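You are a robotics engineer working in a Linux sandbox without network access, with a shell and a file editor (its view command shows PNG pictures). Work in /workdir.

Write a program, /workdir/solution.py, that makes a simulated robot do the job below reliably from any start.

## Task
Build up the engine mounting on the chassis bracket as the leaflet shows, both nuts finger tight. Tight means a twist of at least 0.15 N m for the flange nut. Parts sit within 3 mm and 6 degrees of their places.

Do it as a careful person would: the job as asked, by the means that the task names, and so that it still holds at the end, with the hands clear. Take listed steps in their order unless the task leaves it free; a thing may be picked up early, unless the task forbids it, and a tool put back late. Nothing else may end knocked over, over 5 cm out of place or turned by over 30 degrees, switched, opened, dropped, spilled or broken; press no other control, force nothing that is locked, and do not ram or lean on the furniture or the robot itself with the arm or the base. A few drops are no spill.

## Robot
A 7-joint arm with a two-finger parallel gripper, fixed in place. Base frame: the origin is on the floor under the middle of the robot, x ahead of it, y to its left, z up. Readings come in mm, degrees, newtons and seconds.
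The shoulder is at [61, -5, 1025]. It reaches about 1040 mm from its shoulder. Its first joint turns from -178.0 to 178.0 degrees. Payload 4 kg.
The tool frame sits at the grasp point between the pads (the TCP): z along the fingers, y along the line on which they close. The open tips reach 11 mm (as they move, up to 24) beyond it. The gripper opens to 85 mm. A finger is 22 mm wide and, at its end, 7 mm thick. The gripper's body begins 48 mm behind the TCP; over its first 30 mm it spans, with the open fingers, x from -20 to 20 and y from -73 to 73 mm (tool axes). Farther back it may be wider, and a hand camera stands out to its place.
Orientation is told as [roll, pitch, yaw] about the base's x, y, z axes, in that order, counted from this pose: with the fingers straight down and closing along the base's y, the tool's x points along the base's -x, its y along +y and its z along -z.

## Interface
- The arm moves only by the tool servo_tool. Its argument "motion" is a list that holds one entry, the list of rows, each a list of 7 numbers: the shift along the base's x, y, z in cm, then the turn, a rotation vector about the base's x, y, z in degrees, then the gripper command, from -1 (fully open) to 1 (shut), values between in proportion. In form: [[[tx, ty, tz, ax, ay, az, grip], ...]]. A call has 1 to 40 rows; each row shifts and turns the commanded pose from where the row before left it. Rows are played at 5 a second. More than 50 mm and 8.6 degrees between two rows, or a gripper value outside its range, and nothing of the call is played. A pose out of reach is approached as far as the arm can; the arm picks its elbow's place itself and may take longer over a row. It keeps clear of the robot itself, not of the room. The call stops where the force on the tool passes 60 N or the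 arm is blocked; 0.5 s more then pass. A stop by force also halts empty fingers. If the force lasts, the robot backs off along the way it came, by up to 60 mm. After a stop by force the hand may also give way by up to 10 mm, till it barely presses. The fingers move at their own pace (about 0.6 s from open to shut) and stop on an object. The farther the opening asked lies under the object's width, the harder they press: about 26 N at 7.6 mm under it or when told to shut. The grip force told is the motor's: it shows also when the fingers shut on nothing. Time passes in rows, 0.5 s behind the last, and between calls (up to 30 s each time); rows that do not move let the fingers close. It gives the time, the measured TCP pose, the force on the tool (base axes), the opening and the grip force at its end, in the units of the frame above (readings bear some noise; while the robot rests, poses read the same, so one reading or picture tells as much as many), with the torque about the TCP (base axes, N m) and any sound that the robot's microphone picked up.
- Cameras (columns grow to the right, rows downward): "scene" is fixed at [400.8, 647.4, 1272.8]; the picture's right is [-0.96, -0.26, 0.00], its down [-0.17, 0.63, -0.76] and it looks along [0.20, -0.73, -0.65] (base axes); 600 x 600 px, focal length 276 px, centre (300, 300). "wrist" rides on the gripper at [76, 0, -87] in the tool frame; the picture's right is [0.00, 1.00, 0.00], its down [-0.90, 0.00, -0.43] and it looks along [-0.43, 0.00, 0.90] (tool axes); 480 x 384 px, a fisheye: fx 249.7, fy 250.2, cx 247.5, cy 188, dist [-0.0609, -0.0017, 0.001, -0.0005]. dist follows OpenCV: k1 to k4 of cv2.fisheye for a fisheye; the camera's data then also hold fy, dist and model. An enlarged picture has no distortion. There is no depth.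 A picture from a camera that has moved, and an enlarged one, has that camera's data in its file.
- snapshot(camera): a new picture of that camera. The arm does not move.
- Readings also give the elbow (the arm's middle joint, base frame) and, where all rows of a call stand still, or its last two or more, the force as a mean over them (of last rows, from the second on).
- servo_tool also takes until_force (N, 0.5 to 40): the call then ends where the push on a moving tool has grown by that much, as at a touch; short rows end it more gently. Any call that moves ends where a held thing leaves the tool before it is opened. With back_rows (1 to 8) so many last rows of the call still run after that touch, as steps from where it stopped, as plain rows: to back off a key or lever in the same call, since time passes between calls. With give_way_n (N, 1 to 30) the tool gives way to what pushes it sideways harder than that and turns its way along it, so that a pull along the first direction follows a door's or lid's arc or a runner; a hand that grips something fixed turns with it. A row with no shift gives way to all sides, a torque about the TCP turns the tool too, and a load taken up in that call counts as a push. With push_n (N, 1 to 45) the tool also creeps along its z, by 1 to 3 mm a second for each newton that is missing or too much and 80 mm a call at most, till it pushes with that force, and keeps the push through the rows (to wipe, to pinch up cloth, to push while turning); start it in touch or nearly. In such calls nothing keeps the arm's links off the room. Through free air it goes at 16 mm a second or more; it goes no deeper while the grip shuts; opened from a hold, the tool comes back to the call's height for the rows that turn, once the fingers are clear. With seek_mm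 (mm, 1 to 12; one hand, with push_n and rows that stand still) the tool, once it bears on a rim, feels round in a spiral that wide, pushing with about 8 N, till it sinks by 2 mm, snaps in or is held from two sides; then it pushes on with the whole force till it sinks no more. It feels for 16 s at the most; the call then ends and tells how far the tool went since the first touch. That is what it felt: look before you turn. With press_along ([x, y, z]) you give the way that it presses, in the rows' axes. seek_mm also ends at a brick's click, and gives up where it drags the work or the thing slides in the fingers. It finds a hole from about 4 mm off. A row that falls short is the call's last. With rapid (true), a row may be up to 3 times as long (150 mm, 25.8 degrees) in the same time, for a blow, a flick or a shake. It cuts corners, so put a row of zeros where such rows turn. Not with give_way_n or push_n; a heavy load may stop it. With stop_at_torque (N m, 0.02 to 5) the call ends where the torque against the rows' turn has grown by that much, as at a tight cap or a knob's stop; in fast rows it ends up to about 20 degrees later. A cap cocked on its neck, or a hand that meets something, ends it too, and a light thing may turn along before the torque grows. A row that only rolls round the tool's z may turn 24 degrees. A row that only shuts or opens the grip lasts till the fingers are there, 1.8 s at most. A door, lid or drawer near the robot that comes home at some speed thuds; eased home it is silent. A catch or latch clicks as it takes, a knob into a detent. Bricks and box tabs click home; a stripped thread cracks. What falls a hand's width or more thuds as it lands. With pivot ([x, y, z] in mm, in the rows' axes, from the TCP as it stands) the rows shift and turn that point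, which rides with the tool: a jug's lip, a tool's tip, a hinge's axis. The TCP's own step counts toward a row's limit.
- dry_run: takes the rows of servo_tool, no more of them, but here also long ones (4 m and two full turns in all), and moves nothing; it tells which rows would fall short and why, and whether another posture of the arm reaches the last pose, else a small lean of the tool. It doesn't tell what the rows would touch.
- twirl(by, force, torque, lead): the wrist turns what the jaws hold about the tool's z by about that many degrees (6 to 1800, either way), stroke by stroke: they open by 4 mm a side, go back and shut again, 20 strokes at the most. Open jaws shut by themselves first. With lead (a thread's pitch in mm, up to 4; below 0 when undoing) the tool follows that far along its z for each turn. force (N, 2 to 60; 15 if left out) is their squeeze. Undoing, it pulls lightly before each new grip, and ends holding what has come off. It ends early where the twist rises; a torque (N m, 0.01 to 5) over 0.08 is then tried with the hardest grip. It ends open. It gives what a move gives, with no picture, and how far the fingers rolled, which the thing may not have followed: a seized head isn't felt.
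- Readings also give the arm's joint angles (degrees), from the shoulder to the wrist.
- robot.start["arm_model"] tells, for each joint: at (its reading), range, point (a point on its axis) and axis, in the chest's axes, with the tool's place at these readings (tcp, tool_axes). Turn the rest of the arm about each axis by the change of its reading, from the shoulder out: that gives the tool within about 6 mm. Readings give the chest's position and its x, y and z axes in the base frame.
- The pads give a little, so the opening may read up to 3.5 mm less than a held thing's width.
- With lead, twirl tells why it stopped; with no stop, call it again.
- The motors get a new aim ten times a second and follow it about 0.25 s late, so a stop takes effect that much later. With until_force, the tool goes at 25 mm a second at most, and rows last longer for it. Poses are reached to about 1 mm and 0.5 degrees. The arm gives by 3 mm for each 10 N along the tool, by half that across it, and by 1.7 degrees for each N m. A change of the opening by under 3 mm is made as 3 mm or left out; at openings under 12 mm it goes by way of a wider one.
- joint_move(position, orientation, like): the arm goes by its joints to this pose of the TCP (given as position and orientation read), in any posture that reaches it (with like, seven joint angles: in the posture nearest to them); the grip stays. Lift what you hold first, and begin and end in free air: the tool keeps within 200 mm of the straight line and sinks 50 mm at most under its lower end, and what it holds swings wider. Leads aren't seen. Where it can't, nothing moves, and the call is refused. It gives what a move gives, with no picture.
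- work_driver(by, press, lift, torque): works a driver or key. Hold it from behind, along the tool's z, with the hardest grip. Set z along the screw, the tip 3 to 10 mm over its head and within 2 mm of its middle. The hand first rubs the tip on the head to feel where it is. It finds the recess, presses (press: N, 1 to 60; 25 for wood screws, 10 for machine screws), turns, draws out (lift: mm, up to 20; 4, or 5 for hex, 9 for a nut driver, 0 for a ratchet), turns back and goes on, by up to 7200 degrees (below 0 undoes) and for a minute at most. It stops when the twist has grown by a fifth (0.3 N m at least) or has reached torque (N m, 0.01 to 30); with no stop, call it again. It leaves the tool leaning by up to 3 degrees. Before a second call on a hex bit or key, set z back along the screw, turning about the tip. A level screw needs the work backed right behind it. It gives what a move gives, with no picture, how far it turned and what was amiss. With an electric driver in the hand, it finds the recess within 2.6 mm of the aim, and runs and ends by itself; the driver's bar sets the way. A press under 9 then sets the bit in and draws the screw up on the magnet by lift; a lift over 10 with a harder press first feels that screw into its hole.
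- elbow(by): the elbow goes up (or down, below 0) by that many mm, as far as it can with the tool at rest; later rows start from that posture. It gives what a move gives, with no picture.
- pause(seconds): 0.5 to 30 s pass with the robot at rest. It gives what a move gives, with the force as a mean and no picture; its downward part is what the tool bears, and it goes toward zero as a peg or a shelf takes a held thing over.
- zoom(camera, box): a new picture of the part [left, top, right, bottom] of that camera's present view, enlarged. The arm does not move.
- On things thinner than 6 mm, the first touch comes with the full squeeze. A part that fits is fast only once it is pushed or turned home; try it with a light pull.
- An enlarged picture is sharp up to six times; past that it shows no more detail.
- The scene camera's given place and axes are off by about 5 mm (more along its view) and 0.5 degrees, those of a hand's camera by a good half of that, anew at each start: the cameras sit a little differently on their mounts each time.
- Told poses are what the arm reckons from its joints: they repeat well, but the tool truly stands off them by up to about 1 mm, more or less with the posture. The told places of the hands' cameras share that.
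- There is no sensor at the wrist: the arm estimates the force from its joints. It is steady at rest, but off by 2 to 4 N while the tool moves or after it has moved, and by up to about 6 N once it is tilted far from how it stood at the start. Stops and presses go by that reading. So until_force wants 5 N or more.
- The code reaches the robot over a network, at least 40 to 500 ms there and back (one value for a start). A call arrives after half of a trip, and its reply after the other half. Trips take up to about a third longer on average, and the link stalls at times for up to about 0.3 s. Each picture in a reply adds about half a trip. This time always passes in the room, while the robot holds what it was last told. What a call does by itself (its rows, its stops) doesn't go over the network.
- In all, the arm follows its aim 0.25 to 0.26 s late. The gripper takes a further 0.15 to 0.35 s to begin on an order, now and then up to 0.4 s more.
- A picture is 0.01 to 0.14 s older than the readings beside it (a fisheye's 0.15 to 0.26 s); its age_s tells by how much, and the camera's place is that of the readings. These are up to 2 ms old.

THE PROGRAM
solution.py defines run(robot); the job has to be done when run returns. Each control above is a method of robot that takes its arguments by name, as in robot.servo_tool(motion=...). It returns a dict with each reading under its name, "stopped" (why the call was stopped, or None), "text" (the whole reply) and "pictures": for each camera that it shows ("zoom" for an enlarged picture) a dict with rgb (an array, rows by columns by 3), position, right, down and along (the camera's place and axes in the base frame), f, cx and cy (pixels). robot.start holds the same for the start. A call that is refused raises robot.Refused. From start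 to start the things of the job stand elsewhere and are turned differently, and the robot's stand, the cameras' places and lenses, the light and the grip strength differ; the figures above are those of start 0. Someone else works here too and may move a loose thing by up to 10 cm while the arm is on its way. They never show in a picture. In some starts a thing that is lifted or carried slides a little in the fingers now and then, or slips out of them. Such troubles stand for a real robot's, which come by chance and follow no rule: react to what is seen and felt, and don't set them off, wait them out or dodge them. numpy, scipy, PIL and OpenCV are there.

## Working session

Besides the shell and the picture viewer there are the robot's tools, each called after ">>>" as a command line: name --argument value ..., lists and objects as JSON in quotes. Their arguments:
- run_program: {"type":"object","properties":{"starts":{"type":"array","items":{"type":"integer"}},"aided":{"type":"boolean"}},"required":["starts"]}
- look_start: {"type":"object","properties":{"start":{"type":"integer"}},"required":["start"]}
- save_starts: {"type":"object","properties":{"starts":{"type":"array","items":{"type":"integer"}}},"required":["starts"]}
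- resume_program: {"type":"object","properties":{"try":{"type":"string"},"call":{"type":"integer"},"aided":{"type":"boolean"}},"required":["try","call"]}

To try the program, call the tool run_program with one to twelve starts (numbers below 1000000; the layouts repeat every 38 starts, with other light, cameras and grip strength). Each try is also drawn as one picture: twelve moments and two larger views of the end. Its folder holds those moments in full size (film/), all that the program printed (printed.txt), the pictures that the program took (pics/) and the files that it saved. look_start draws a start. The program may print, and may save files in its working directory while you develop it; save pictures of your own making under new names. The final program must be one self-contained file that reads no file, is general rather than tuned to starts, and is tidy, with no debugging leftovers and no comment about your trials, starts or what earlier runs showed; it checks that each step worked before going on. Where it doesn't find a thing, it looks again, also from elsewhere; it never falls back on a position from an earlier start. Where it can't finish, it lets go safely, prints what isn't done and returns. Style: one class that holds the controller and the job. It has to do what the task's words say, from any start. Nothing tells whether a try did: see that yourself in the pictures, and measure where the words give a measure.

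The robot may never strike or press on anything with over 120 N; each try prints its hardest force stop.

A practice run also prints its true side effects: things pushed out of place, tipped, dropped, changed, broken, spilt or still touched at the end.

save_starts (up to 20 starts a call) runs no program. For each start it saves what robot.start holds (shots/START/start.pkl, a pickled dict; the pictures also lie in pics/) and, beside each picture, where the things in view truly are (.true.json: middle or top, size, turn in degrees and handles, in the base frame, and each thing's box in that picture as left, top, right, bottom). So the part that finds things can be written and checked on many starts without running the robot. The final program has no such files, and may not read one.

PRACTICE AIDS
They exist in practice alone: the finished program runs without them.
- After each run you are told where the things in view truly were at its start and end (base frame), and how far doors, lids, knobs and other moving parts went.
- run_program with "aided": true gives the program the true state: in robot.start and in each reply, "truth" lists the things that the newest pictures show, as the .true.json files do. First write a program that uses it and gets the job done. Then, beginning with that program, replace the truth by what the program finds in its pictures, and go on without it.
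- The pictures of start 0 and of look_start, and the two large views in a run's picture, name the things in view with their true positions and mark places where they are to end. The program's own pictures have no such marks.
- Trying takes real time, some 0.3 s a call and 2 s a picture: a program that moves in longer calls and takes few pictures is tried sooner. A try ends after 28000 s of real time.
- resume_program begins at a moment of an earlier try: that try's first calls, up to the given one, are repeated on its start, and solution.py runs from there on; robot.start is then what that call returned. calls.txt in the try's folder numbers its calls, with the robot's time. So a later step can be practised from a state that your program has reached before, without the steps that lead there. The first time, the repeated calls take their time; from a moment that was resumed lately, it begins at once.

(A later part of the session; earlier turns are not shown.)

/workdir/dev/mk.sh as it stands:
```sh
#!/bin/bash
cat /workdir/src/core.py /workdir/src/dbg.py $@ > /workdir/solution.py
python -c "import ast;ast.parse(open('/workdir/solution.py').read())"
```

```bash
cd /workdir && for d in runs/041*; do echo == $d; grep -c short $d/printed.txt; cut -c1-200 $d/printed.txt | head -22; done
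```

```text
== runs/041_start11
0
[-79.0, 21.4, 0.0, 90.8, 0.0, 67.8, -101.0]
[8] travel True [ 302. -256. 1032.] az -46 [-64.0, -5.0, -17.0, 116.0, -1.0, 50.0, -2.0] [40.0, 29.0, 1444.0]
[10] travel True [ 264. -288. 1033.] az -54 [-68.0, -4.0, -10.0, 116.0, -4.0, 50.0, 10.0] [42.0, 29.0, 1444.0]
[10] bracket 718.5 0.73 90.0 [ 484.19 -242.22]
[26] travel True [ 395. -208.  993.] az -31 [-56.0, 12.0, -29.0, 106.0, 8.0, 56.0, -11.0] [101.0, -72.0, 1437.0]
[28] travel True [ 370. -244.  992.] az -38 [-61.0, 12.0, -27.0, 106.0, 6.0, 56.0, -2.0] [94.0, -74.0, 1438.0]
[30] travel True [ 409. -370.  992.] az -46 [-60.0, 26.0, -21.0, 86.0, 12.0, 62.0, -12.0] [144.0, -160.0, 1405.0]
[32] travel True [ 376. -399.  993.] az -51 [-66.0, 26.0, -21.0, 86.0, 10.0, 62.0, -5.0] [128.0, -167.0, 1405.0]
[36] travel True [ 510. -312.  976.] az -34 [-49.0, 20.0, -19.0, 106.0, 19.0, 26.0, -19.0] [150.0, -111.0, 1421.0]
[38] travel True [ 484. -348.  976.] az -39 [-58.0, 21.0, -22.0, 105.0, 15.0, 26.0, -10.0] [133.0, -126.0, 1420.0]
[41] travel True [474. -88. 976.] az -12 [-42.0, 6.0, -34.0, 125.0, 16.0, 21.0, -19.0] [83.0, -30.0, 1444.0]
[43] travel True [ 463. -130.  976.] az -17 [-53.0, 6.0, -36.0, 125.0, 4.0, 21.0, -0.0] [78.0, -34.0, 1444.0]
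[46] travel True [378. -56. 993.] az -10 [-49.0, 2.0, -40.0, 116.0, 2.0, 54.0, -5.0] [61.0, -11.0, 1445.0]
[48] travel True [368. -98. 993.] az -17 [-53.0, 2.0, -35.0, 116.0, 0.0, 54.0, 4.0] [60.0, -11.0, 1445.0]
[54] travel True [ 485. -242.  979.] az -29 [-59.0, 36.0, -51.0, 82.0, 28.0, 75.0, 96.0] [182.0, -214.0, 1366.0]
[57] travel True [ 485. -243.  872.] az -29 [-57.0, 44.0, -47.0, 91.0, 35.0, 60.0, 91.0] [209.0, -245.0, 1333.0]
[65] travel True [ 485. -243.  979.] az -29 [-35.0, 28.0, -7.0, 83.0, 4.0, 70.0, -63.0] [218.0, -116.0, 1397.0]
[68] travel True [ 485. -242.  872.] az -29 [-34.0, 35.0, -6.0, 92.0, 4.0, 53.0, -64.0] [257.0, -137.0, 1371.0]
[70] detect foot(-22,-136)0.85 cup_down(-279,35)0.96 rubber_up(144,-148)0.81 cup_down(252,-43)0.94 rubber_up(172,-35)0.80 cup_up(-239,141)0.84 cup_up(195,134)0.81 rubber_down(-247,-58)0.89 rubber_down
[70] level 720.0 [ 1.07 -3.11 -2.   -0.13  0.01 -0.22] ([485.4, -303.3, 748.0], 0.65) ([485.0, -187.3, 748.0], 0.69)
[96] travel True [ 384. -189.  954.] az -30 [-46.0, 11.0, -18.0, 114.0, 5.0, 47.0, -8.0] [110.0, -60.0, 1438.0]
[98] travel True [ 360. -226.  954.] az -36 [-52.0, 11.0, -16.0, 114.0, 3.0, 47.0, 1.0] [104.0, -64.0, 1438.0]
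== runs/041_start194
0
[70.6, 25.6, 0.9, 81.1, -0.4, 73.3, 110.3]
[9] travel True [ 274.  285. 1049.] az 54 [66.0, -6.0, 11.0, 114.0, 3.0, 53.0, -6.0] [49.0, -38.0, 1444.0]
[12] travel True [ 312.  253. 1049.] az 46 [67.0, -6.0, 22.0, 114.0, 1.0, 53.0, 5.0] [49.0, -40.0, 1444.0]
[12] bracket 725.1 0.73 0.0 [246.59 479.12]
[29] travel True [221. 380. 999.] az 68 [75.0, 11.0, 9.0, 103.0, -2.0, 57.0, -0.0] [87.0, 79.0, 1437.0]
[32] travel True [260. 362. 999.] az 62 [69.0, 12.0, 11.0, 103.0, -3.0, 57.0, 7.0] [95.0, 78.0, 1437.0]
[36] travel True [380. 395. 999.] az 52 [63.0, 24.0, 18.0, 86.0, -8.0, 63.0, 5.0] [143.0, 151.0, 1409.0]
[39] travel True [412. 366. 999.] az 47 [58.0, 24.0, 18.0, 86.0, -9.0, 63.0, 11.0] [157.0, 143.0, 1408.0]
[44] travel True [331. 491. 982.] az 62 [72.0, 20.0, 13.0, 104.0, -9.0, 27.0, 6.0] [110.0, 134.0, 1421.0]
[48] travel True [369. 469. 982.] az 57 [63.0, 20.0, 10.0, 103.0, -13.0, 28.0, 15.0] [130.0, 125.0, 1420.0]
[52] travel True [111. 461. 982.] az 84 [87.0, 8.0, 3.0, 120.0, 2.0, 22.0, -4.0] [69.0, 58.0, 1441.0]
[55] travel True [154. 455. 982.] az 79 [76.0, 8.0, 0.0, 119.0, -8.0, 23.0, 12.0] [79.0, 57.0, 1441.0]
[60] travel True [  71.  367. 1000.] az 89 [85.0, 6.0, -4.0, 110.0, 1.0, 56.0, -4.0] [69.0, 41.0, 1443.0]
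[63] travel True [114. 364. 999.] az 82 [79.0, 6.0, -2.0, 110.0, -1.0, 56.0, 5.0] [73.0, 40.0, 1443.0]
[70] travel True [247. 478. 985.] az 69 [64.0, 31.0, -8.0, 76.0, 4.0, 73.0, 108.0] [161.0, 190.0, 1386.0]
[74] travel True [247. 479. 879.] az 69 [64.0, 37.0, -7.0, 86.0, 5.0, 57.0, 107.0] [175.0, 226.0, 1361.0]
[84] travel True [248. 478. 985.] az 69 [89.0, 33.0, 35.0, 78.0, -19.0, 75.0, -53.0] [71.0, 230.0, 1377.0]
[87] travel True [248. 478. 879.] az 69 [88.0, 39.0, 32.0, 88.0, -23.0, 60.0, -49.0] [76.0, 268.0, 1349.0]
[90] detect foot(-27,-120)0.88 rubber_up(143,-99)0.89 rubber_up(-200,92)0.88 cup_down(-247,-43)0.96 cup_down(251,14)0.95 cup_up(-291,56)0.83 cup_up(181,137)0.79 rubber_down(-160,-117)0.92 rubber_down(
[90] level 719.45 [-1.35 -3.99  0.54 -0.11 -0.03  0.05] ([303.4, 485.0, 747.4], 0.71) ([187.5, 485.1, 747.4], 0.72)
[118] travel True [202. 369. 954.] az 70 [78.0, 12.0, 10.0, 112.0, -3.0, 48.0, 0.0] [85.0, 88.0, 1435.0]
[122] travel True [243. 351. 954.] az 63 [71.0, 12.0, 11.0, 112.0, -4.0, 48.0, 9.0] [95.0, 85.0, 1435.0]
== runs/041_start57
0
[-75.1, 25.2, 0.3, 86.3, -0.1, 68.5, -104.7]
[9] travel True [ 302. -258. 1025.] az -46 [-67.0, -4.0, -20.0, 117.0, -0.0, 48.0, -2.0] [43.0, 26.0, 1444.0]
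[11] travel True [ 264. -290. 1025.] az -54 [-71.0, -4.0, -13.0, 117.0, -4.0, 49.0, 10.0] [45.0, 25.0, 1445.0]
[11] bracket 726.5 0.65 90.0 [ 478.09 -148.32]
[28] travel True [ 380. -123. 1000.] az -21 [-50.0, 4.0, -31.0, 113.0, 3.0, 56.0, -6.0] [71.0, -23.0, 1445.0]
[30] travel True [ 362. -164. 1000.] az -28 [-55.0, 4.0, -27.0, 113.0, 1.0, 56.0, 4.0] [69.0, -23.0, 1445.0]
[33] travel True [ 396. -281. 1000.] az -39 [-59.0, 17.0, -25.0, 98.0, 10.0, 59.0, -11.0] [116.0, -104.0, 1429.0]
[36] travel True [ 367. -312. 1000.] az -45 [-64.0, 16.0, -24.0, 98.0, 8.0, 59.0, -4.0] [105.0, -107.0, 1429.0]
[40] travel True [ 492. -233.  984.] az -28 [-50.0, 13.0, -27.0, 114.0, 20.0, 26.0, -21.0] [115.0, -76.0, 1435.0]
[42] travel True [ 469. -271.  984.] az -33 [-60.0, 14.0, -30.0, 114.0, 14.0, 25.0, -9.0] [103.0, -87.0, 1434.0]
[46] travel True [459. -20. 983.] az -3 [-45.0, 1.0, -44.0, 127.0, 8.0, 22.0, -10.0] [58.0, -8.0, 1446.0]
[48] travel True [455. -64. 984.] az -9 [-52.0, 1.0, -40.0, 127.0, -6.0, 22.0, 12.0] [57.0, -7.0, 1446.0]
[52] travel True [ 364.   22. 1000.] az 4 [-53.0, -2.0, -54.0, 118.0, -2.0, 56.0, 0.0] [39.0, 14.0, 1445.0]
[54] travel True [ 365.  -22. 1000.] az -4 [-56.0, -2.0, -48.0, 118.0, -3.0, 56.0, 10.0] [42.0, 12.0, 1445.0]
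[60] travel True [ 479. -149.  986.] az -19 [-54.0, 32.0, -56.0, 90.0, 27.0, 73.0, 85.0] [180.0, -182.0, 1385.0]
[64] travel True [ 479. -149.  880.] az -19 [-51.0, 39.0, -49.0, 100.0, 34.0, 58.0, 79.0] [219.0, -206.0, 1356.0]
[72] travel True [ 478. -149.  987.] az -19 [-28.0, 22.0, -11.0, 91.0, 4.0, 68.0, -74.0] [197.0, -78.0, 1415.0]
[76] travel True [ 478. -149.  880.] az -19 [-27.0, 30.0, -11.0, 101.0, 7.0, 50.0, -77.0] [242.0, -100.0, 1391.0]
[78] detect foot(13,-119)0.88 cup_up(-153,24)0.93 rubber_up(-221,98)0.83 cup_up(160,-66)0.89 cup_down(237,22)0.96 cup_down(-241,-46)0.96 rubber_up(129,113)0.81 rubber_down(-250,-132)0.87 rubber_down(2
[78] level 719.15 [-1.11 -1.14  4.12  0.29 -0.13 -0.32] ([484.8, -203.7, 747.2], 0.65) ([484.8, -87.7, 747.2], 0.69)
[104] travel True [ 368. -105.  953.] az -18 [-38.0, 5.0, -20.0, 122.0, 3.0, 46.0, -6.0] [82.0, -24.0, 1444.0]
[107] travel True [ 351. -145.  953.] az -26 [-43.0, 4.0, -17.0, 122.0, 1.0, 46.0, 4.0] [79.0, -26.0, 1444.0]
== runs/041_start80
0
[93.7, 25.5, -20.9, 80.7, 9.1, 75.4, 65.0]
[10] travel True [ 273.  288. 1063.] az 54 [56.0, -6.0, 1.0, 112.0, 2.0, 56.0, -5.0] [41.0, -37.0, 1444.0]
[13] travel True [ 312.  255. 1062.] az 46 [52.0, -6.0, 8.0, 112.0, -1.0, 56.0, 6.0] [39.0, -36.0, 1444.0]
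[13] bracket 726.3 0.77 0.0 [244.59 485.32]
[29] travel True [ 218.  386. 1000.] az 68 [66.0, 12.0, -2.0, 102.0, 1.0, 57.0, -3.0] [101.0, 77.0, 1436.0]
[32] travel True [ 258.  368. 1000.] az 62 [60.0, 12.0, -1.0, 102.0, -0.0, 58.0, 4.0] [108.0, 73.0, 1436.0]
[35] travel True [ 376.  401. 1000.] az 52 [54.0, 24.0, 4.0, 86.0, -2.0, 63.0, -1.0] [163.0, 135.0, 1410.0]
[38] travel True [ 410.  372. 1000.] az 47 [51.0, 24.0, 6.0, 86.0, -4.0, 63.0, 6.0] [172.0, 128.0, 1410.0]
[42] travel True [328. 497. 984.] az 62 [64.0, 20.0, 2.0, 102.0, 1.0, 28.0, -3.0] [128.0, 127.0, 1420.0]
[44] travel True [366. 475. 983.] az 58 [55.0, 20.0, -1.0, 102.0, -3.0, 28.0, 6.0] [147.0, 116.0, 1420.0]
[48] travel True [108. 467. 984.] az 85 [77.0, 9.0, -9.0, 118.0, 8.0, 23.0, -10.0] [80.0, 62.0, 1440.0]
[51] travel True [151. 461. 984.] az 79 [67.0, 9.0, -12.0, 118.0, -0.0, 23.0, 4.0] [91.0, 59.0, 1440.0]
[55] travel True [  67.  373. 1000.] az 90 [74.0, 7.0, -16.0, 109.0, 3.0, 57.0, -6.0] [79.0, 47.0, 1442.0]
[58] travel True [ 111.  369. 1000.] az 83 [69.0, 7.0, -14.0, 109.0, 1.0, 57.0, 3.0] [83.0, 45.0, 1443.0]
[64] travel True [245. 484. 986.] az 70 [57.0, 33.0, -21.0, 75.0, 12.0, 74.0, 102.0] [189.0, 186.0, 1379.0]
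[67] travel True [245. 484. 880.] az 70 [57.0, 39.0, -20.0, 85.0, 15.0, 58.0, 99.0] [209.0, 217.0, 1353.0]
[76] travel True [244. 484. 987.] az 70 [80.0, 32.0, 19.0, 76.0, -10.0, 74.0, -61.0] [102.0, 218.0, 1382.0]
[80] travel True [243. 484. 880.] az 70 [80.0, 38.0, 19.0, 86.0, -14.0, 58.0, -58.0] [108.0, 255.0, 1356.0]
[82] detect foot(-28,-126)0.89 rubber_up(142,-105)0.87 rubber_up(-201,85)0.86 cup_down(-248,-50)0.97 cup_down(250,8)0.96 cup_up(-292,49)0.85 cup_up(180,130)0.82 rubber_down(-161,-124)0.91 rubber_down(
[82] level 719.68 [ 1.38  1.31  4.53 -0.08  0.12  0.12] ([302.5, 484.8, 747.7], 0.69) ([186.5, 484.5, 747.7], 0.7)
[110] travel True [199. 375. 954.] az 70 [76.0, 13.0, 7.0, 111.0, -2.0, 48.0, -1.0] [88.0, 91.0, 1435.0]
[113] travel True [240. 357. 954.] az 64 [70.0, 13.0, 8.0, 111.0, -3.0, 48.0, 7.0] [98.0, 88.0, 1435.0]
```

```bash
cd /workdir && dev/mk.sh && df -h /workdir | tail -1
```

```text
/dev/vda        252G   18G   64G  22% /
```

>>> run_program --starts '[80,194,115,125,85,86,87,89,90,91]'

```text
start 80: the program ran to its end; ended at 1397 s after 726 calls; force stops 0; side effects: none; picture: runs/042_start80/film.png
truly, at the start (base frame, mm): 
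truly, at the end (base frame, mm): cup washer middle [187.0, 484.0, 752.0], turned 41.0 degrees; rubber cushion middle [187.0, 485.0, 784.0], turned -85.0 degrees; cup washer middle [187.0, 485.0, 794.0], turned -64.0 degrees; cup washer middle [303.0, 484.0, 752.0], turned 115.0 degrees; rubber cushion middle [187.0, 485.0, 762.0], turned -42.0 degrees; cup washer middle [303.0, 485.0, 794.0], turned 163.0 degrees; engine arm middle [245.0, 485.0, 795.0], turned 0.0 degrees; flange nut middle [303.0, 485.0, 805.0], turned 110.0 degrees; flange nut middle [187.0, 485.0, 805.0], turned 78.0 degrees; chassis bracket middle [245.0, 485.0, 764.0], turned 0.0 degrees; tile chip middle [97.0, 520.0, 724.0], turned 42.0 degrees; rusty mount middle [592.0, 400.0, 789.0], turned 90.0 degrees; pebble middle [61.0, 553.0, 724.0], turned -13.0 degrees
                                                                                                                                                                                                                                                                                                                                                                                                                                                                                                                                                                                                                                                                                                                                                                                                                                                                                                                                                                                                                                                                                                                                                                                                                                                                                                                                                                                                                                                                                                                                                                                                           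                                                                                                                                                                                                                                                                                                                                                                                                                                                                                                                                                                                                                                                                                                                                                                                                                                                                                                                                                                 
['DONE 13'] ['308540']

start 194: the program ran to its end; ended at 1032 s after 600 calls; force stops 0; side effects: none; picture: runs/042_start194/film.png
truly, at the start (base frame, mm): 
truly, at the end (base frame, mm): 
                                                                                                                                                                                                                                                                                                                                                                                                                                                                                                                                                                                                                                                                                                                                                                                                                                                                                                                                                                                                                                                                                                                                                                                                                                                                           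                                                                                                                                                                                                                                                                                                                                                                                                                                                                                                                                                                                                                                                                                                                                                                                                                                                                                                                                                                                                                                                                                                                                                                                                                                 
['DROPPED foot [  1.   7. 152.]', 'sits foot 0', 'FAIL doubts 0', 'FAIL 6'] ['316740']

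start 115: the program ran to its end; ended at 1371 s after 772 calls; force stops 0; side effects: none; picture: runs/042_start115/film.png
truly, at the start (base frame, mm): 
truly, at the end (base frame, mm): cup washer middle [522.0, 235.0, 752.0], turned -35.0 degrees; rubber cushion middle [440.0, 317.0, 784.0], turned 134.0 degrees; cup washer middle [440.0, 317.0, 794.0], turned 134.0 degrees; cup washer middle [439.0, 317.0, 752.0], turned 17.0 degrees; rubber cushion middle [440.0, 317.0, 762.0], turned -27.0 degrees; cup washer middle [522.0, 235.0, 794.0], turned 149.0 degrees; engine arm middle [481.0, 276.0, 795.0], turned -44.0 degrees; flange nut middle [440.0, 317.0, 805.0], turned -127.0 degrees; flange nut middle [522.0, 235.0, 805.0], turned -38.0 degrees; chassis bracket middle [481.0, 276.0, 764.0], turned -45.0 degrees; tile chip middle [401.0, 405.0, 724.0], turned -3.0 degrees; rusty mount middle [666.0, -30.0, 789.0], turned 45.0 degrees; pebble middle [399.0, 454.0, 724.0], turned -58.0 degrees
                                                                                                                                                                                                                                                                                                                                                                                                                                                                                                                                                                                                                                                                                                                                                                                                                                                                                                                                                                                                                                                                                                                                                                                                                                                                                                                                                                                                             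                                                                                                                                                                                                                                                                                                                                                                                                                                                                                                                                                                                                                                                                                                                                                                                                                                                                                                                                                                                                                                                                                                                                                   
['gap 23.0', 'DONE 13'] ['308952']

start 125: the program ran to its end; ended at 1463 s after 719 calls; force stops 0; side effects: none; picture: runs/042_start125/film.png
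truly, at the start (base frame, mm): 
truly, at the end (base frame, mm): cup washer middle [486.0, -304.0, 752.0], turned 157.0 degrees; cup washer middle [485.0, -304.0, 794.0], turned 127.0 degrees; cup washer middle [485.0, -187.0, 752.0], turned 53.0 degrees; rubber cushion middle [485.0, -187.0, 762.0], turned -98.0 degrees; rubber cushion middle [485.0, -189.0, 784.0], turned 117.0 degrees; cup washer middle [485.0, -187.0, 794.0], turned 136.0 degrees; engine arm middle [485.0, -246.0, 795.0], turned -90.0 degrees; flange nut middle [485.0, -187.0, 805.0], turned -26.0 degrees; flange nut middle [485.0, -303.0, 805.0], turned 155.0 degrees; chassis bracket middle [485.0, -245.0, 764.0], turned -90.0 degrees; tile chip middle [520.0, -97.0, 724.0], turned -48.0 degrees; pebble middle [553.0, -61.0, 724.0], turned -103.0 degrees; rusty mount middle [400.0, -592.0, 789.0], turned 0.0 degrees; grease nipple middle [414.0, 115.0, 753.0], turned 180.0 degrees; dust cap middle [336.0, 115.0, 742.0], turned 180.0 degrees
                                                                                                                                                                                                                                                                                                                                                                                                                                                                                                                                                                                                                                                                                                                                                                                                                                                                                                                                                                                                                                                                                                                                                                                                                                                                                                                                                                                                                  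                                                                                                                                                                                                                                                                                                                                                                                                                                                                                                                                                                                                                                                                                                                                                                                                                                                                                                                                                                                                                                                                                                                                              
['gap 40.0', 'DONE 13'] ['310688']

start 85: the program ran to its end; ended at 1382 s after 738 calls; force stops 0; side effects: none; picture: runs/042_start85/film.png
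truly, at the start (base frame, mm): 
truly, at the end (base frame, mm): cup washer middle [475.0, 282.0, 752.0], turned -119.0 degrees; rubber cushion middle [475.0, 281.0, 784.0], turned -172.0 degrees; cup washer middle [557.0, 200.0, 794.0], turned -140.0 degrees; cup washer middle [557.0, 200.0, 752.0], turned -2.0 degrees; rubber cushion middle [475.0, 282.0, 762.0], turned -177.0 degrees; cup washer middle [474.0, 282.0, 794.0], turned -59.0 degrees; engine arm middle [516.0, 241.0, 795.0], turned -45.0 degrees; flange nut middle [475.0, 281.0, 805.0], turned 24.0 degrees; flange nut middle [557.0, 200.0, 805.0], turned 84.0 degrees; chassis bracket middle [516.0, 240.0, 764.0], turned -45.0 degrees; tile chip middle [436.0, 370.0, 724.0], turned -3.0 degrees; rusty mount middle [701.0, -65.0, 789.0], turned 45.0 degrees; pebble middle [434.0, 419.0, 724.0], turned -58.0 degrees
                                                                                                                                                                                                                                                                                                                                                                                                                                                                                                                                                                                                                                                                                                                                                                                                                                                                                                                                                                                                                                                                                                                                                                                                                                                                                                                                                                                                                                                                                                                                                           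                                                                                                                                                                                                                                                                                                                                                                                                                                                                                                                                                                                                                                                                                                                                                                                                                                                                                                                                                                                                                 
['DONE 13'] ['300300']

start 86: the program ran to its end; ended at 1776 s after 931 calls; force stops 0; side effects: none; picture: runs/042_start86/film.png
truly, at the start (base frame, mm): 
truly, at the end (base frame, mm): cup washer middle [629.0, 199.0, 752.0], turned -118.0 degrees; rubber cushion middle [546.0, 281.0, 762.0], turned -16.0 degrees; cup washer middle [546.0, 282.0, 794.0], turned -158.0 degrees; cup washer middle [546.0, 282.0, 752.0], turned -83.0 degrees; cup washer middle [629.0, 200.0, 794.0], turned 134.0 degrees; engine arm middle [587.0, 240.0, 795.0], turned -45.0 degrees; flange nut middle [546.0, 281.0, 805.0], turned -101.0 degrees; flange nut middle [628.0, 199.0, 805.0], turned -9.0 degrees; chassis bracket middle [587.0, 240.0, 764.0], turned -45.0 degrees; tile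 chip middle [507.0, 370.0, 724.0], turned -3.0 degrees; rusty mount middle [772.0, -65.0, 789.0], turned 45.0 degrees; pebble middle [505.0, 418.0, 724.0], turned -58.0 degrees
                                                                                                                                                                                                                                                                                                                                                                                                                                                                                                                                                                                                                                                                                                                                                                                                                                                                                                                                                                                                                                                                                                                                                                                                                                                                                                                                                                                                                                                                                                                                                                                                                                                                                                                                                                                                                                                                                                                                                                                                                                                                                                                                                                                                                                                                                                              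                                                                                                                               
['DROPPED rubber down [-209.   15.   58.]', 'FAIL doubts 15 ([677.0, -44.0], 0.88)', 'DROPPED rubber down [  85. -269.  180.]', 'DONE 13'] ['309676']

start 87: the program ran to its end; ended at 1478 s after 759 calls; force stops 0; side effects: none; picture: runs/042_start87/film.png
truly, at the start (base frame, mm): 
truly, at the end (base frame, mm): rubber cushion middle [485.0, -303.0, 784.0], turned -163.0 degrees; cup washer middle [485.0, -303.0, 794.0], turned 96.0 degrees; cup washer middle [484.0, -187.0, 752.0], turned -30.0 degrees; rubber cushion middle [485.0, -188.0, 762.0], turned -167.0 degrees; rubber cushion middle [485.0, -187.0, 784.0], turned 137.0 degrees; cup washer middle [485.0, -187.0, 794.0], turned 86.0 degrees; engine arm middle [485.0, -246.0, 795.0], turned -90.0 degrees; flange nut middle [485.0, -187.0, 805.0], turned -21.0 degrees; flange nut middle [485.0, -303.0, 805.0], turned 159.0 degrees; chassis bracket middle [485.0, -245.0, 764.0], turned -90.0 degrees; tile chip middle [520.0, -97.0, 724.0], turned -48.0 degrees; pebble middle [553.0, -61.0, 724.0], turned -103.0 degrees; rusty mount middle [400.0, -592.0, 789.0], turned 0.0 degrees; grease nipple middle [414.0, 115.0, 753.0], turned 180.0 degrees; dust cap middle [336.0, 115.0, 742.0], turned 180.0 degrees
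                                                                                                                                                                                                                                                                                                                                                                                                                                                                                                                                                                                                                                                                                                                                                                                                                                                                                                                                                                                                                                                                                                                                                                                                                                                                                                                                                                                                                                                                                                                                                                                                                                                                                                                                                                                                                                                                                                                                                                                                                                                                                                                                                                                                                                                                                                                                                                                                                                                                                                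                                                                            
['DONE 13'] ['303756']

start 89: the program ran to its end; ended at 1413 s after 757 calls; force stops 0; side effects: none; picture: runs/042_start89/film.png
truly, at the start (base frame, mm): 
truly, at the end (base frame, mm): cup washer middle [593.0, 235.0, 752.0], turned -11.0 degrees; rubber cushion middle [511.0, 317.0, 762.0], turned -155.0 degrees; cup washer middle [593.0, 235.0, 794.0], turned -166.0 degrees; cup washer middle [510.0, 317.0, 752.0], turned -102.0 degrees; cup washer middle [511.0, 317.0, 794.0], turned -74.0 degrees; engine arm middle [552.0, 276.0, 795.0], turned -45.0 degrees; flange nut middle [593.0, 234.0, 805.0], turned 140.0 degrees; flange nut middle [511.0, 317.0, 805.0], turned 21.0 degrees; chassis bracket middle [552.0, 276.0, 764.0], turned -45.0 degrees; tile chip middle [471.0, 405.0, 724.0], turned -3.0 degrees; rusty mount middle [737.0, -30.0, 789.0], turned 45.0 degrees; pebble middle [470.0, 454.0, 724.0], turned -58.0 degrees
                                                                                                                                                                                                                                                                                                                                                                                                                                                                                                                                                                                                                                                                                                                                                                                                                                                                                                                                                                                                                                                                                                                                                                                                                                                                                                                                                                           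                                                                                                                                                                                                                                                                                                                                                                                                                                                                                                                                                                                                                                                                                                                                                                                                                                                                                                                                                                                                                                                                                                                                                                                                 
['DONE 13'] ['298216']

start 90: the program ran to its end; ended at 1692 s after 871 calls; force stops 0; side effects: none; picture: runs/042_start90/film.png
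truly, at the start (base frame, mm): 
truly, at the end (base frame, mm): cup washer middle [440.0, 318.0, 752.0], turned -119.0 degrees; rubber cushion middle [441.0, 317.0, 762.0], turned -172.0 degrees; rubber cushion middle [440.0, 317.0, 784.0], turned -177.0 degrees; cup washer middle [522.0, 234.0, 794.0], turned 156.0 degrees; cup washer middle [441.0, 317.0, 794.0], turned -80.0 degrees; engine arm middle [481.0, 276.0, 795.0], turned 135.0 degrees; flange nut middle [522.0, 235.0, 805.0], turned -131.0 degrees; flange nut middle [440.0, 317.0, 805.0], turned -95.0 degrees; chassis bracket middle [481.0, 276.0, 764.0], turned -45.0 degrees; tile chip middle [401.0, 405.0, 724.0], turned -3.0 degrees; rusty mount middle [666.0, -30.0, 789.0], turned 45.0 degrees; pebble middle [399.0, 454.0, 724.0], turned -58.0 degrees
                                                                                                                                                                                                                                                                                                                                                                                                                                                                                                                                                                                                                                                                                                                                                                                                                                                                                                                                                                                                                                                                                                                                                                                                                                                                                                                                                                                                                                                                                                                                                                                                                       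                                                                                                                                                                                                                                                                                                                                                                                                                                                                                                                                                                                                                                                                                                                                                                                                                                                                          
['DROPPED rubber up [-17. 232.  54.]', 'DROPPED cup down [-93. -66.  51.]', 'DONE 13'] ['313960']

start 91: the program ran to its end; ended at 1883 s after 952 calls; force stops 0; side effects: none; picture: runs/042_start91/film.png
truly, at the start (base frame, mm): 
truly, at the end (base frame, mm): cup washer middle [593.0, 235.0, 752.0], turned -29.0 degrees; rubber cushion middle [511.0, 317.0, 762.0], turned -42.0 degrees; cup washer middle [510.0, 317.0, 794.0], turned -162.0 degrees; cup washer middle [511.0, 317.0, 752.0], turned -169.0 degrees; rubber cushion middle [511.0, 316.0, 784.0], turned 125.0 degrees; cup washer middle [593.0, 234.0, 794.0], turned -165.0 degrees; engine arm middle [552.0, 276.0, 795.0], turned -45.0 degrees; flange nut middle [510.0, 317.0, 805.0], turned 86.0 degrees; flange nut middle [592.0, 235.0, 805.0], turned -126.0 degrees; chassis bracket middle [551.0, 276.0, 764.0], turned -45.0 degrees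; rusty mount middle [737.0, -30.0, 789.0], turned 45.0 degrees; tile chip middle [484.0, 437.0, 724.0], turned -7.0 degrees; pebble middle [470.0, 454.0, 724.0], turned -58.0 degrees
                                                                                                                                                                                                                                                                                                                                                                                                                                                                                                                                                                                                                                                                                                                                                                                                                                                                                                                                                                                                                                                                                                                                                                                                                                                                                                                                                                                                                                                                                                                                                                                                                                                                                                                                                                                                                                                                                                                                                                                                                                                                                                                                                                                                               
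['DROPPED cup up [  -5. -197.   50.]', 'DROPPED rubber up [ 242. -192.  130.]', 'FAIL no plan rubber up [779.  59. 719.]', 'FAIL no plan rubber up [779.  59. 719.]', 'FAIL no plan rubber up [779.  59. 720.]', 'FAIL no plan rubber up [779.  59. 719.]', 'FAIL no plan rubber up [779.  59. 720.]', 'gap 31.0', 'DROPPED rubber down [-231.   36.   57.]', 'DONE 13'] ['296548']
```

```bash
cd /workdir && grep -v '^\[extra\]' runs/042_start194/printed.txt | cut -c1-220 | awk '/look_for foot/{f=1} f' | head -90
```

```text
[592] STATE 371 look_for foot
[600] detect foot(-29,-120)0.87 rubber_down(-162,-117)0.91 rubber_down(210,-145)0.86 nut(-160,-23)0.76
[600] plan foot [273.77 359.62 719.52] tilt 0.0 reach 417 twist -56 (0, 12, 16)
[612]   fit48 foot 0.88 shift [ 0.26  0.06 -0.  ] turn [-0.    0.   -0.09] w 28.5
[612]   fit49 foot 0.3 shift [ 2.84 -0.78 -0.01] turn [ 0.01 -0.01  6.05] w 28.5
[621]   jaws 0 12.0 32.6 [1.3, -0.5, -0.2]
[621]   fit50 foot 0.9 shift [ 0.1  -0.93 -0.  ] turn [ 0.   -0.    0.28] w 12.0
[623] STATE 389 before put_on foot
[623] placing 0.0 lean 0.2
[623]   route 11 bow -0.0 top 152.68
[627] DROPPED foot [  1.41   6.58 151.88]
[630]   fit51 foot 0.28 shift [ 0.6  -0.34  6.04] turn [0. 0. 0.] w 70.0
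[630] sits foot 0 49 False
[640] detect cup_down(-249,-43)0.96 cup_down(249,14)0.92 rubber_down(-162,-117)0.92 nut(-160,-23)0.79
[640] changes0 [261. 424. 736.]
[663] exam0 foot [260.95 424.17 735.64] -> [324.61 536.96 742.21] tilt 19.56 score 0.61 cpu 17.49
[688] exam1 foot [273.77 359.62 745.52] -> [243.88 399.39 740.38] tilt 6.01 score 0.26 cpu 18.59
[707] detect cup_down(249,14)0.95 rubber_down(210,-145)0.91
[707] changes1 [249. 442. 751.] [ 67. 600. 720.]
[730] exam2 foot [248.98 441.97 750.56] -> [249.71 419.51 754.03] tilt 57.6 score 0.54 cpu 23.17
[759] exam3 foot [ 66.55 600.41 719.52] -> [170.39 537.74 722.07] tilt 18.97 score 0.18 cpu 14.33
[777] detect cup_down(249,14)0.94 nut(-160,-24)0.71 nut(275,130)0.65
[777] changes2 [296. 487. 764.] [185. 486. 757.] [ 70. 612. 720.]
[800] exam4 foot [295.64 487.16 764.14] -> [252.41 449.15 758.81] tilt 26.5 score 0.23 cpu 10.86
[826] exam5 foot [184.91 486.09 757.46] -> [242.59 453.06 757.87] tilt 14.72 score 0.22 cpu 8.75
[843] detect cup_down(-248,-43)0.97 rubber_down(-162,-117)0.92 nut(-159,-23)0.78
[843] changes3 [247. 426. 757.] [ 72. 612. 720.] [378. 640. 720.]
[864] exam6 foot [247.14 425.87 757.39] -> [251.62 419.42 754.33] tilt 57.35 score 0.52 cpu 16.83
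[891] exam7 foot [378.24 640.39 719.52] -> [405.05 630.03 727.88] tilt 7.42 score 0.21 cpu 12.62
[919] exam8 foot [ 72.29 612.3  719.52] -> [ 81.71 516.89 727.95] tilt 18.05 score 0.17 cpu 11.34
[938] detect cup_down(-248,-43)0.96
[938] changes4
[938] STATE 540 look_for foot
[952] detect cup_down(-248,-43)0.96 cup_down(249,14)0.93 rubber_down(-162,-117)0.91 nut(-159,-23)0.76
[965] detect cup_down(-249,-43)0.96 rubber_down(-162,-117)0.90 nut(-159,-23)0.78
[977] detect 
[988] detect 
[1000] detect cup_down(-249,-43)0.92
[1012] detect cup_down(249,15)0.95 nut(275,131)0.72 nut(-159,-23)0.68
[1024] detect cup_down(249,14)0.96 nut(275,130)0.77 sleeve(356,-63)0.57
[1024] FAIL doubts 0
Stopped: no foot was found. Not done: foot 1, rubber down 1, rubber down 2, cup down 1, cup down 2, nut 1, nut 2
[1024] FAIL 6
                                                                                                                                                                                                                            
['DROPPED foot [  1.   7. 152.]', 'sits foot 0', 'FAIL doubts 0', 'FAIL 6'] ['316740']
```

View /workdir/runs/042_start194/film.png

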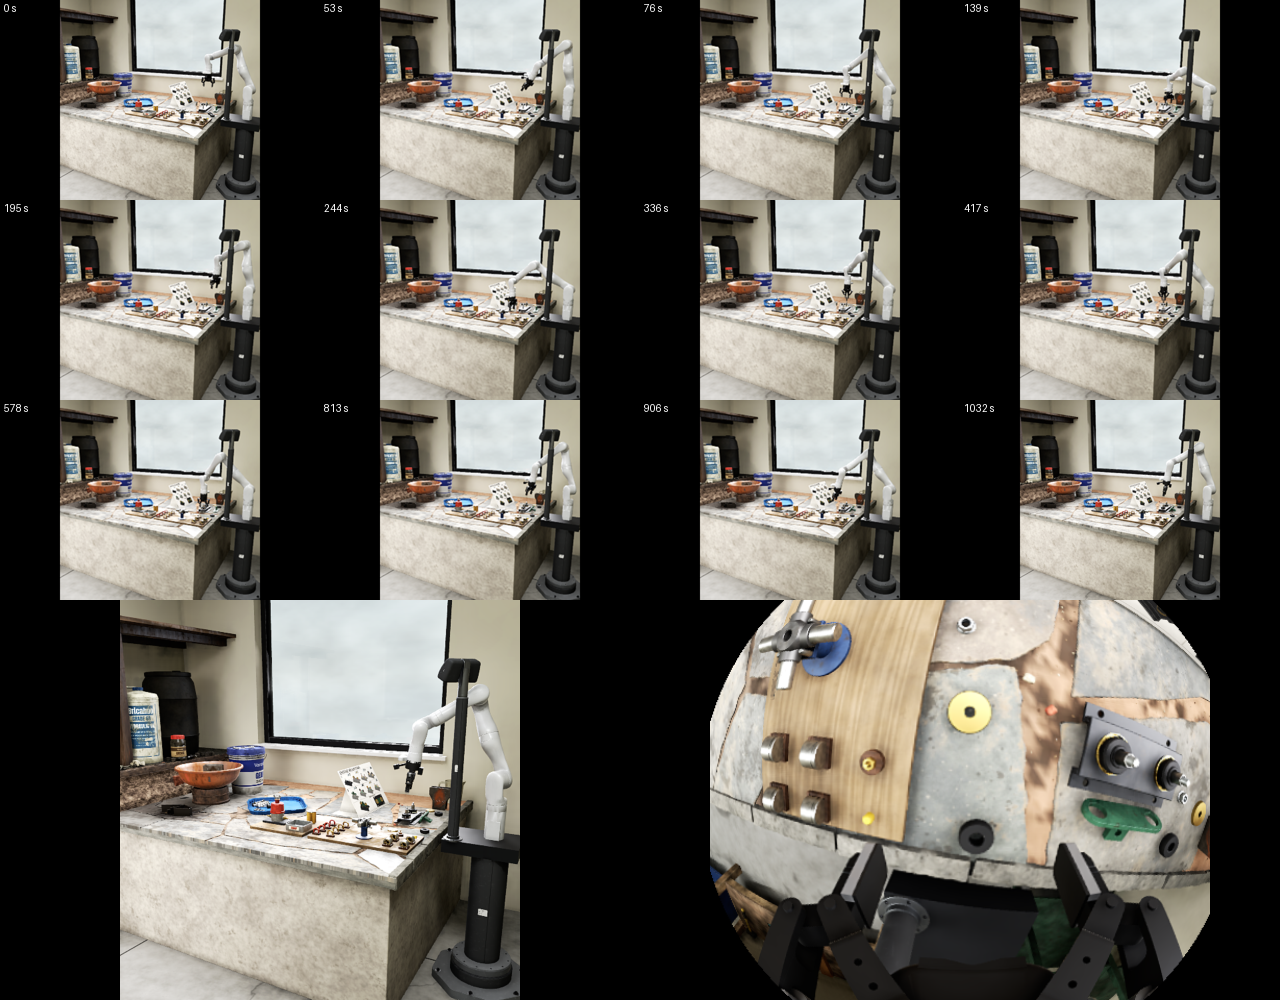

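```bash
cd /workdir && cat dev/exams.py dev/h.py; python dev/exams.py runs/042_start194 0 2 6
```

```text
from h import *
run=sys.argv[1]
f=fitter(0); L=load(run)
idx=[int(a) for a in sys.argv[2:]] or range(len(L['exams']))
size=300 if len(idx)<=4 else 200
ims=[]
for i in idx:
    name,spot,pics,b,truth,_=L['exams'][i]
    for p in pics:
        im=cv2.resize(p['rgb'],(size,size),interpolation=cv2.INTER_AREA); k=size/np.array(p['rgb'].shape[1::-1])
        pts,_=f.visible_creases(b['kind'],b['place'],b['axes'],p)
        for q in (f.project(p,b['place']+pts@b['axes'].T)+.5)*k-.5: cv2.circle(im,tuple(np.round(q*8).astype(int)),4,(255,0,255),-1,cv2.LINE_AA,3)
        cv2.putText(im,f"{i} {b['kind']} {b['score']:.2f}",(2,14),0,0.5,(0,255,0),1); ims.append(im)
montage(ims,4 if len(idx)<=4 else 8)
import sys,pickle,time,numpy as np,cv2
sys.path.insert(0,'/workdir/dev'); sys.path.insert(0,'/workdir/src')
from geo import montage
import core
from core import *
np.set_printoptions(suppress=True,linewidth=200,precision=2)
STARTS=(0,1,2,3,4,5,6,12,14,15,19)
class R: pass
def fitter(s):
    r=R(); r.start=pickle.load(open(f'/workdir/shots/{s}/start.pkl','rb')); return Fitter(r)
def survey(s,cal=True):
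    f=fitter(s); L=pickle.load(open(f'/workdir/runs/010_start{s}/log.pkl','rb'))
    f.middle,f.inward=L['middle'],L['inward']; f.level=f.middle[2]
    P=[p for pair in L['pairs'] for side in pair for p in side]; low=[p for side in L['low'] for p in side]
    if cal:
        x=pickle.load(open('/workdir/dev/cal.pkl','rb'))[s]; f.mount_error,f.level=x[:6],x[6]; f.middle[2]=f.level
        for p in P+low: f.place_camera(p,f.mount_error)
    return f,L,P,low
def draw(f,kind,place,axes,p,size=240,r=42,label=''):
    pts,_=f.visible_creases(kind,place,axes,p)
    mid=place+axes[:,2]*{'sleeve':25,'stud':45,'foot':15}.get(kind,8)
    c=f.project(p,mid); k=size/(2*r*p['K'][0,0]/np.linalg.norm(mid-p['eye']))
    M=np.array([[k,0,size/2-k*c[0]],[0,k,size/2-k*c[1]]])
    im=cv2.warpAffine(p['rgb'],M,(size,size),flags=cv2.INTER_CUBIC)
    for q in f.project(p,place+pts@axes.T)@M[:,:2].T+M[:,2]: cv2.circle(im,tuple(np.round(q*8).astype(int)),4,(255,0,255),-1,cv2.LINE_AA,3)
    cv2.putText(im,label,(2,14),0,0.45,(0,255,0),1)
    return im

def load(run):
    import os
    d=f'/workdir/runs/{run}/'; L=pickle.load(open(d+'log.pkl','rb'))
    if os.path.exists(d+'items.pkl'):
        for k in('scans','fits','exams','diffs'): L[k]=[]
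        with open(d+'items.pkl','rb') as fh:
            while fh.peek(1):
                k,v=pickle.load(fh); L[k+'s'].append(v)
    return LTraceback (most recent call last):
  File "/workdir/dev/exams.py", line 3, in <module>
    f=fitter(0); L=load(run)
                   ~~~~^^^^^
  File "/workdir/dev/h.py", line 31, in load
    d=f'/workdir/runs/{run}/'; L=pickle.load(open(d+'log.pkl','rb'))
                                             ~~~~^^^^^^^^^^^^^^^^^^
FileNotFoundError: [Errno 2] No such file or directory: '/workdir/runs/runs/042_start194/log.pkl'
```

```bash
cd /workdir && python dev/exams.py 042_start194 0 2 6
```

```text
(no output)
```

View /tmp/m.png

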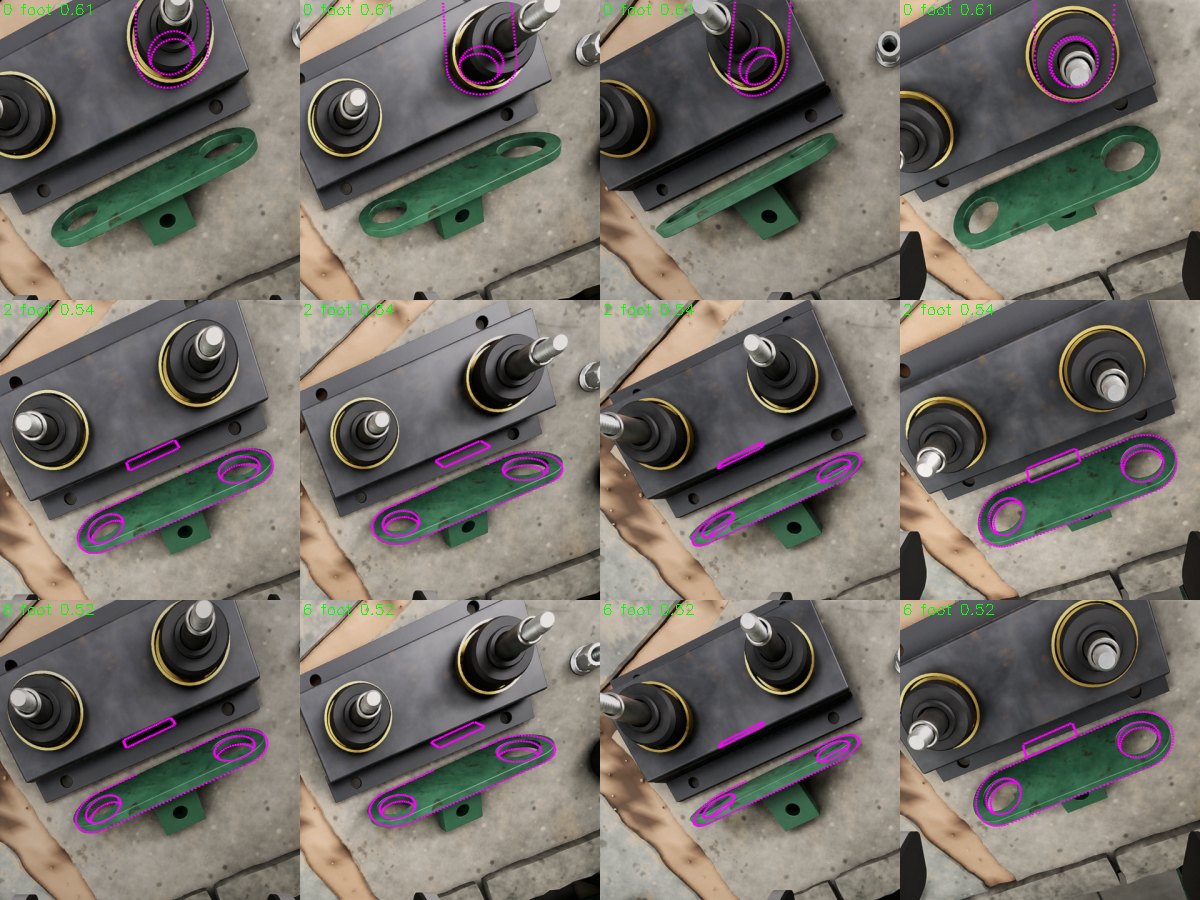

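```bash
cd /workdir && cat dev/res.py exp/rest.py; grep -l "exam[0-9]* foot" runs/*/printed.txt; grep -h "exam[0-9]* foot" runs/0[23]*/printed.txt | cut -c1-150 | head -30; grep -v '^\[extra\]' runs/042_start91/printed.txt | cut -c1-200 | awk '/DROPPED rubber up/{f=1} f' | head -70
```

```text
"""res.py RUN CALL experiment.py : solution.py that restores the state and runs experiment(f)"""
import sys,pickle,base64,zlib
run,call,exp=sys.argv[1],int(sys.argv[2]),sys.argv[3]
st=pickle.load(open(f'/workdir/runs/{run}/states.pkl','rb'))[call]
b=base64.b64encode(zlib.compress(pickle.dumps(st))).decode()
src=open('/workdir/src/core.py').read()+open('/workdir/src/dbg.py').read()+'\n\n'+open(exp).read()+f'''

STATE = "{b}"


def run(robot):
    import zlib
    st = pickle.loads(zlib.decompress(base64.b64decode(STATE)))
    f = Debug.__new__(Debug)
    vars(f).update(dict(views=[], candidates=[], spots=[], hints=[], misses=[], tried=[], origin=None, gauge=0.0))
    vars(f).update(st)
    f.robot, f.reading = Counted(robot), robot.start
    f.arm_length -= 25.0 * ({int(run[:3])} < 25)
    f.robot.calls = {call}
    f.relief = cv2.imdecode(np.frombuffer(st["relief"], np.uint8), 0).astype(np.float32)
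    f.parts, f.studs, f.built = ([Part(**p) for p in st[k]] for k in ("parts", "studs", "built"))
    f.held = Part(**st["held"]) if st["held"] else None
    try:
        experiment(f)
    except Exception:
        traceback.print_exc()
    f.save()
'''
open('/workdir/solution.py','w').write(src)


def experiment(f):
    stands = [(f.middle + a * f.sideways + b * f.inward, 370, slant) for a, b, slant in ((-20, -50, 0), (-190, -50, 0), (-190, 150, 22), (90, 150, 22), (150, -50, 0))]
    f.views = [(s, f.stereo(*s)) for s in stands]
    steps = [(name, number) for name in KINDS for number in range(1 if name == "foot" else 2)]
    try:
        for step in steps[len(f.built):][:2]:
            f.build_in(*step)
            f.summary.append(f"ok {step}")
    except Stuck as e:
        f.note("FAIL", str(e))
    f.stand_back()
    print(" " * 2500)
    print(f.summary)
runs/023_start2/printed.txt
runs/042_start194/printed.txt
[706] exam9 foot [ 473.2  -182.76  736.06] -> [ 502.03 -180.94  763.67] tilt 13.66 score 0.89 cpu 12.09
[465] DROPPED rubber up [ 242.11 -192.42  130.27]
[484] exam1 rubber up [797.03  79.36 730.33] -> [778.93  59.01 730.4 ] tilt 0.16 score 0.78 cpu 24.58
[506] detect cup_down(-231,-17)0.96 rubber_up(-317,1)0.80 rubber_down(-249,-114)0.74 nut(-165,12)0.74
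[506] FAIL no plan rubber up [778.96  59.01 719.4 ] 0.16
[530] exam2 rubber up [778.93  59.01 730.4 ] -> [779.02  58.99 730.11] tilt 0.04 score 0.69 cpu 23.67
[552] detect cup_down(-231,-17)0.96 rubber_up(-317,1)0.81 rubber_down(-249,-114)0.75 nut(-165,12)0.73
[552] FAIL no plan rubber up [779.02  58.99 719.11] 0.04
[576] exam3 rubber up [779.02  58.99 730.11] -> [778.99  58.93 730.68] tilt 0.2 score 0.68 cpu 16.45
[597] detect cup_down(-231,-17)0.96 rubber_up(-317,1)0.81 rubber_down(-248,-114)0.75 nut(-164,12)0.75
[597] FAIL no plan rubber up [778.98  58.89 719.68] 0.2
[620] exam4 rubber up [778.99  58.93 730.68] -> [778.96  58.95 730.37] tilt 0.17 score 0.68 cpu 25.53
[642] detect rubber_up(-317,1)0.82 cup_down(-231,-17)0.96 rubber_down(-248,-114)0.74 nut(-164,12)0.72
[642] FAIL no plan rubber up [778.98  58.97 719.37] 0.17
[668] exam5 rubber up [778.96  58.95 730.37] -> [778.78  58.86 730.65] tilt 0.25 score 0.67 cpu 38.15
[691] detect rubber_up(-317,1)0.82 cup_down(-231,-17)0.96 rubber_down(-249,-114)0.73 nut(-165,12)0.73
[691] FAIL no plan rubber up [778.83  58.85 719.65] 0.25
[718] exam6 rubber up [778.78  58.86 730.65] -> [778.89  58.96 730.33] tilt 0.04 score 0.7 cpu 17.26
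[739] detect cup_down(-231,-17)0.96 rubber_up(-317,1)0.80 rubber_down(-249,-114)0.73 nut(-164,12)0.74
[739] plan rubber up [778.89  58.95 719.33] tilt 0.04 reach 717 twist -76 (33, 48, 4)
[756]   fit34 rubber up 0.84 shift [ 0.19 -0.14  0.12] turn [0. 0. 0.] w 52.1
[756]   fit35 rubber up 0.7 shift [ 0.13 -1.04  0.08] turn [0. 0. 0.] w 52.1
[768]   jaws 43 45.6 7.6 [-1.4, -0.5, 0.8]
[768]   fit36 rubber up 0.72 shift [0.07 0.01 0.05] turn [ 0.  0. -0.] w 45.6
[770] STATE 436 before put_on rubber up
[770] placing 45.0 lean 33.06
[770]   route 20 bow -75.68 top 176.94
[780]   fit37 rubber up 0.89 shift [-0.48 -0.23 -0.13] turn [0.04 0.2  0.  ] w 45.6
[782]   fit38 rubber up 0.88 shift [-0.06 -0.24  0.03] turn [ 0.07 -0.05  0.  ] w 45.6
[784]   fit39 rubber up 0.88 shift [0.09 0.28 0.04] turn [ 0.14 -0.09 -0.  ] w 45.6
[789] gap 30.9 [-0.6, 0.1, -0.9] stopped in row 14: the force on the tool changed by as much as was asked; the commanded pose now lies on the row's line, as far along as the tool got
[791]   jaws 60.1 60.8 0.0 [-0.7, 0.7, -0.6]
[797]   fit40 rubber up 0.84 shift [0.96 0.37 0.33] turn [0. 0. 0.] w 70.7
[797] sits rubber up 0 31 True
[797]   fit41 stud 0.71 shift [ 0.17 -0.03  0.  ] turn [0. 0. 0.] w 70.7
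[806] STATE 461 look_for rubber up
[814] detect foot(29,-135)0.83 cup_down(234,-3)0.96 rubber_up(168,-139)0.80 rubber_down(250,-126)0.85
[814] plan rubber up [332.4  295.41 719.33] tilt 0.0 reach 400 twist 2 (0, 48, 16)
[826]   fit42 rubber up 0.84 shift [0.16 0.03 0.  ] turn [0. 0. 0.] w 65.0
[826]   fit43 rubber up 0.55 shift [0.87 0.1  0.  ] turn [0. 0. 0.] w 65.0
[839]   jaws 43 45.2 5.1 [-1.2, -1.6, 0.0]
[839]   fit44 rubber up 0.64 shift [-0.26 -0.29  0.  ] turn [0. 0. 0.] w 45.2
[840] STATE 482 before put_on rubber up
[840] placing -15.0 lean 0.14
[840]   route 16 bow 35.76 top 129.29
[847]   fit45 rubber up 0.79 shift [ 0.39  0.39 -0.47] turn [-0.01 -0.34  0.  ] w 45.2
[854]   fit46 rubber up 0.77 shift [ 0.07 -0.03  0.15] turn [0.08 0.04 0.  ] w 45.2
[860]   fit47 rubber up 0.78 shift [0.18 0.12 0.12] turn [-0.05  0.05  0.  ] w 45.2
[873] gap -0.01 [-1.2, -0.7, -0.4] stopped in row 25: the force on the tool changed by as much as was asked; the commanded pose now lies on the row's line, as far along as the tool got
[875]   jaws 59.7 60.4 0.1 [-1.1, -0.6, -0.8]
[880]   fit48 rubber up 0.87 shift [ 0.27 -0.05  0.21] turn [0. 0. 0.] w 70.3
[880] sits rubber up 1 31 True
[880]   fit49 stud 0.69 shift [-0.01  0.23 -0.  ] turn [0. 0. 0.] w 70.3
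[889] STATE 516 look_for foot
[896] detect foot(29,-135)0.86 cup_down(234,-3)0.92 rubber_down(250,-126)0.80 rubber_down(-249,-114)0.80
[896] plan foot [435.4  201.64 719.33] tilt 0.0 reach 423 twist -79 (0, 12, 16)
[909]   fit50 foot 0.84 shift [-0.   -0.29 -0.  ] turn [-0.    0.    0.02] w 28.1
[909]   fit51 foot 0.38 shift [ 5.1  -0.44  0.01] turn [-0.01  0.    4.43] w 28.1
[922]   jaws 0 12.2 22.3 [0.1, -0.3, -0.3]
[922]   fit52 foot 0.87 shift [0.03 0.31 0.  ] turn [ 0.    0.   -0.18] w 12.2
[923] STATE 537 before put_on foot
[923] placing 0.0 lean 0.1
[923]   route 11 bow -0.0 top 152.9
[929]   fit53 foot 0.88 shift [-0.24 -0.02  0.81] turn [ 0.33 -0.26  0.  ] w 12.2
[936]   fit54 foot 0.89 shift [ 0.21 -0.24 -0.26] turn [0.33 0.01 0.  ] w 12.2
[941]   fit55 foot 0.89 shift [-0.46  0.05 -0.01] turn [-0.06 -0.01 -0.  ] w 12.2
[952] gap -0.54 [-1.5, -1.6, 3.4] None
[954]   jaws 25.2 24.7 0.0 [0.4, -0.3, -0.8]
[959]   fit56 foot 0.88 shift [ 0.09 -0.44  0.91] turn [0. 0. 0.] w 70.7
[959] sits foot 0 49 True
[967] STATE 569 look_for rubber down
```

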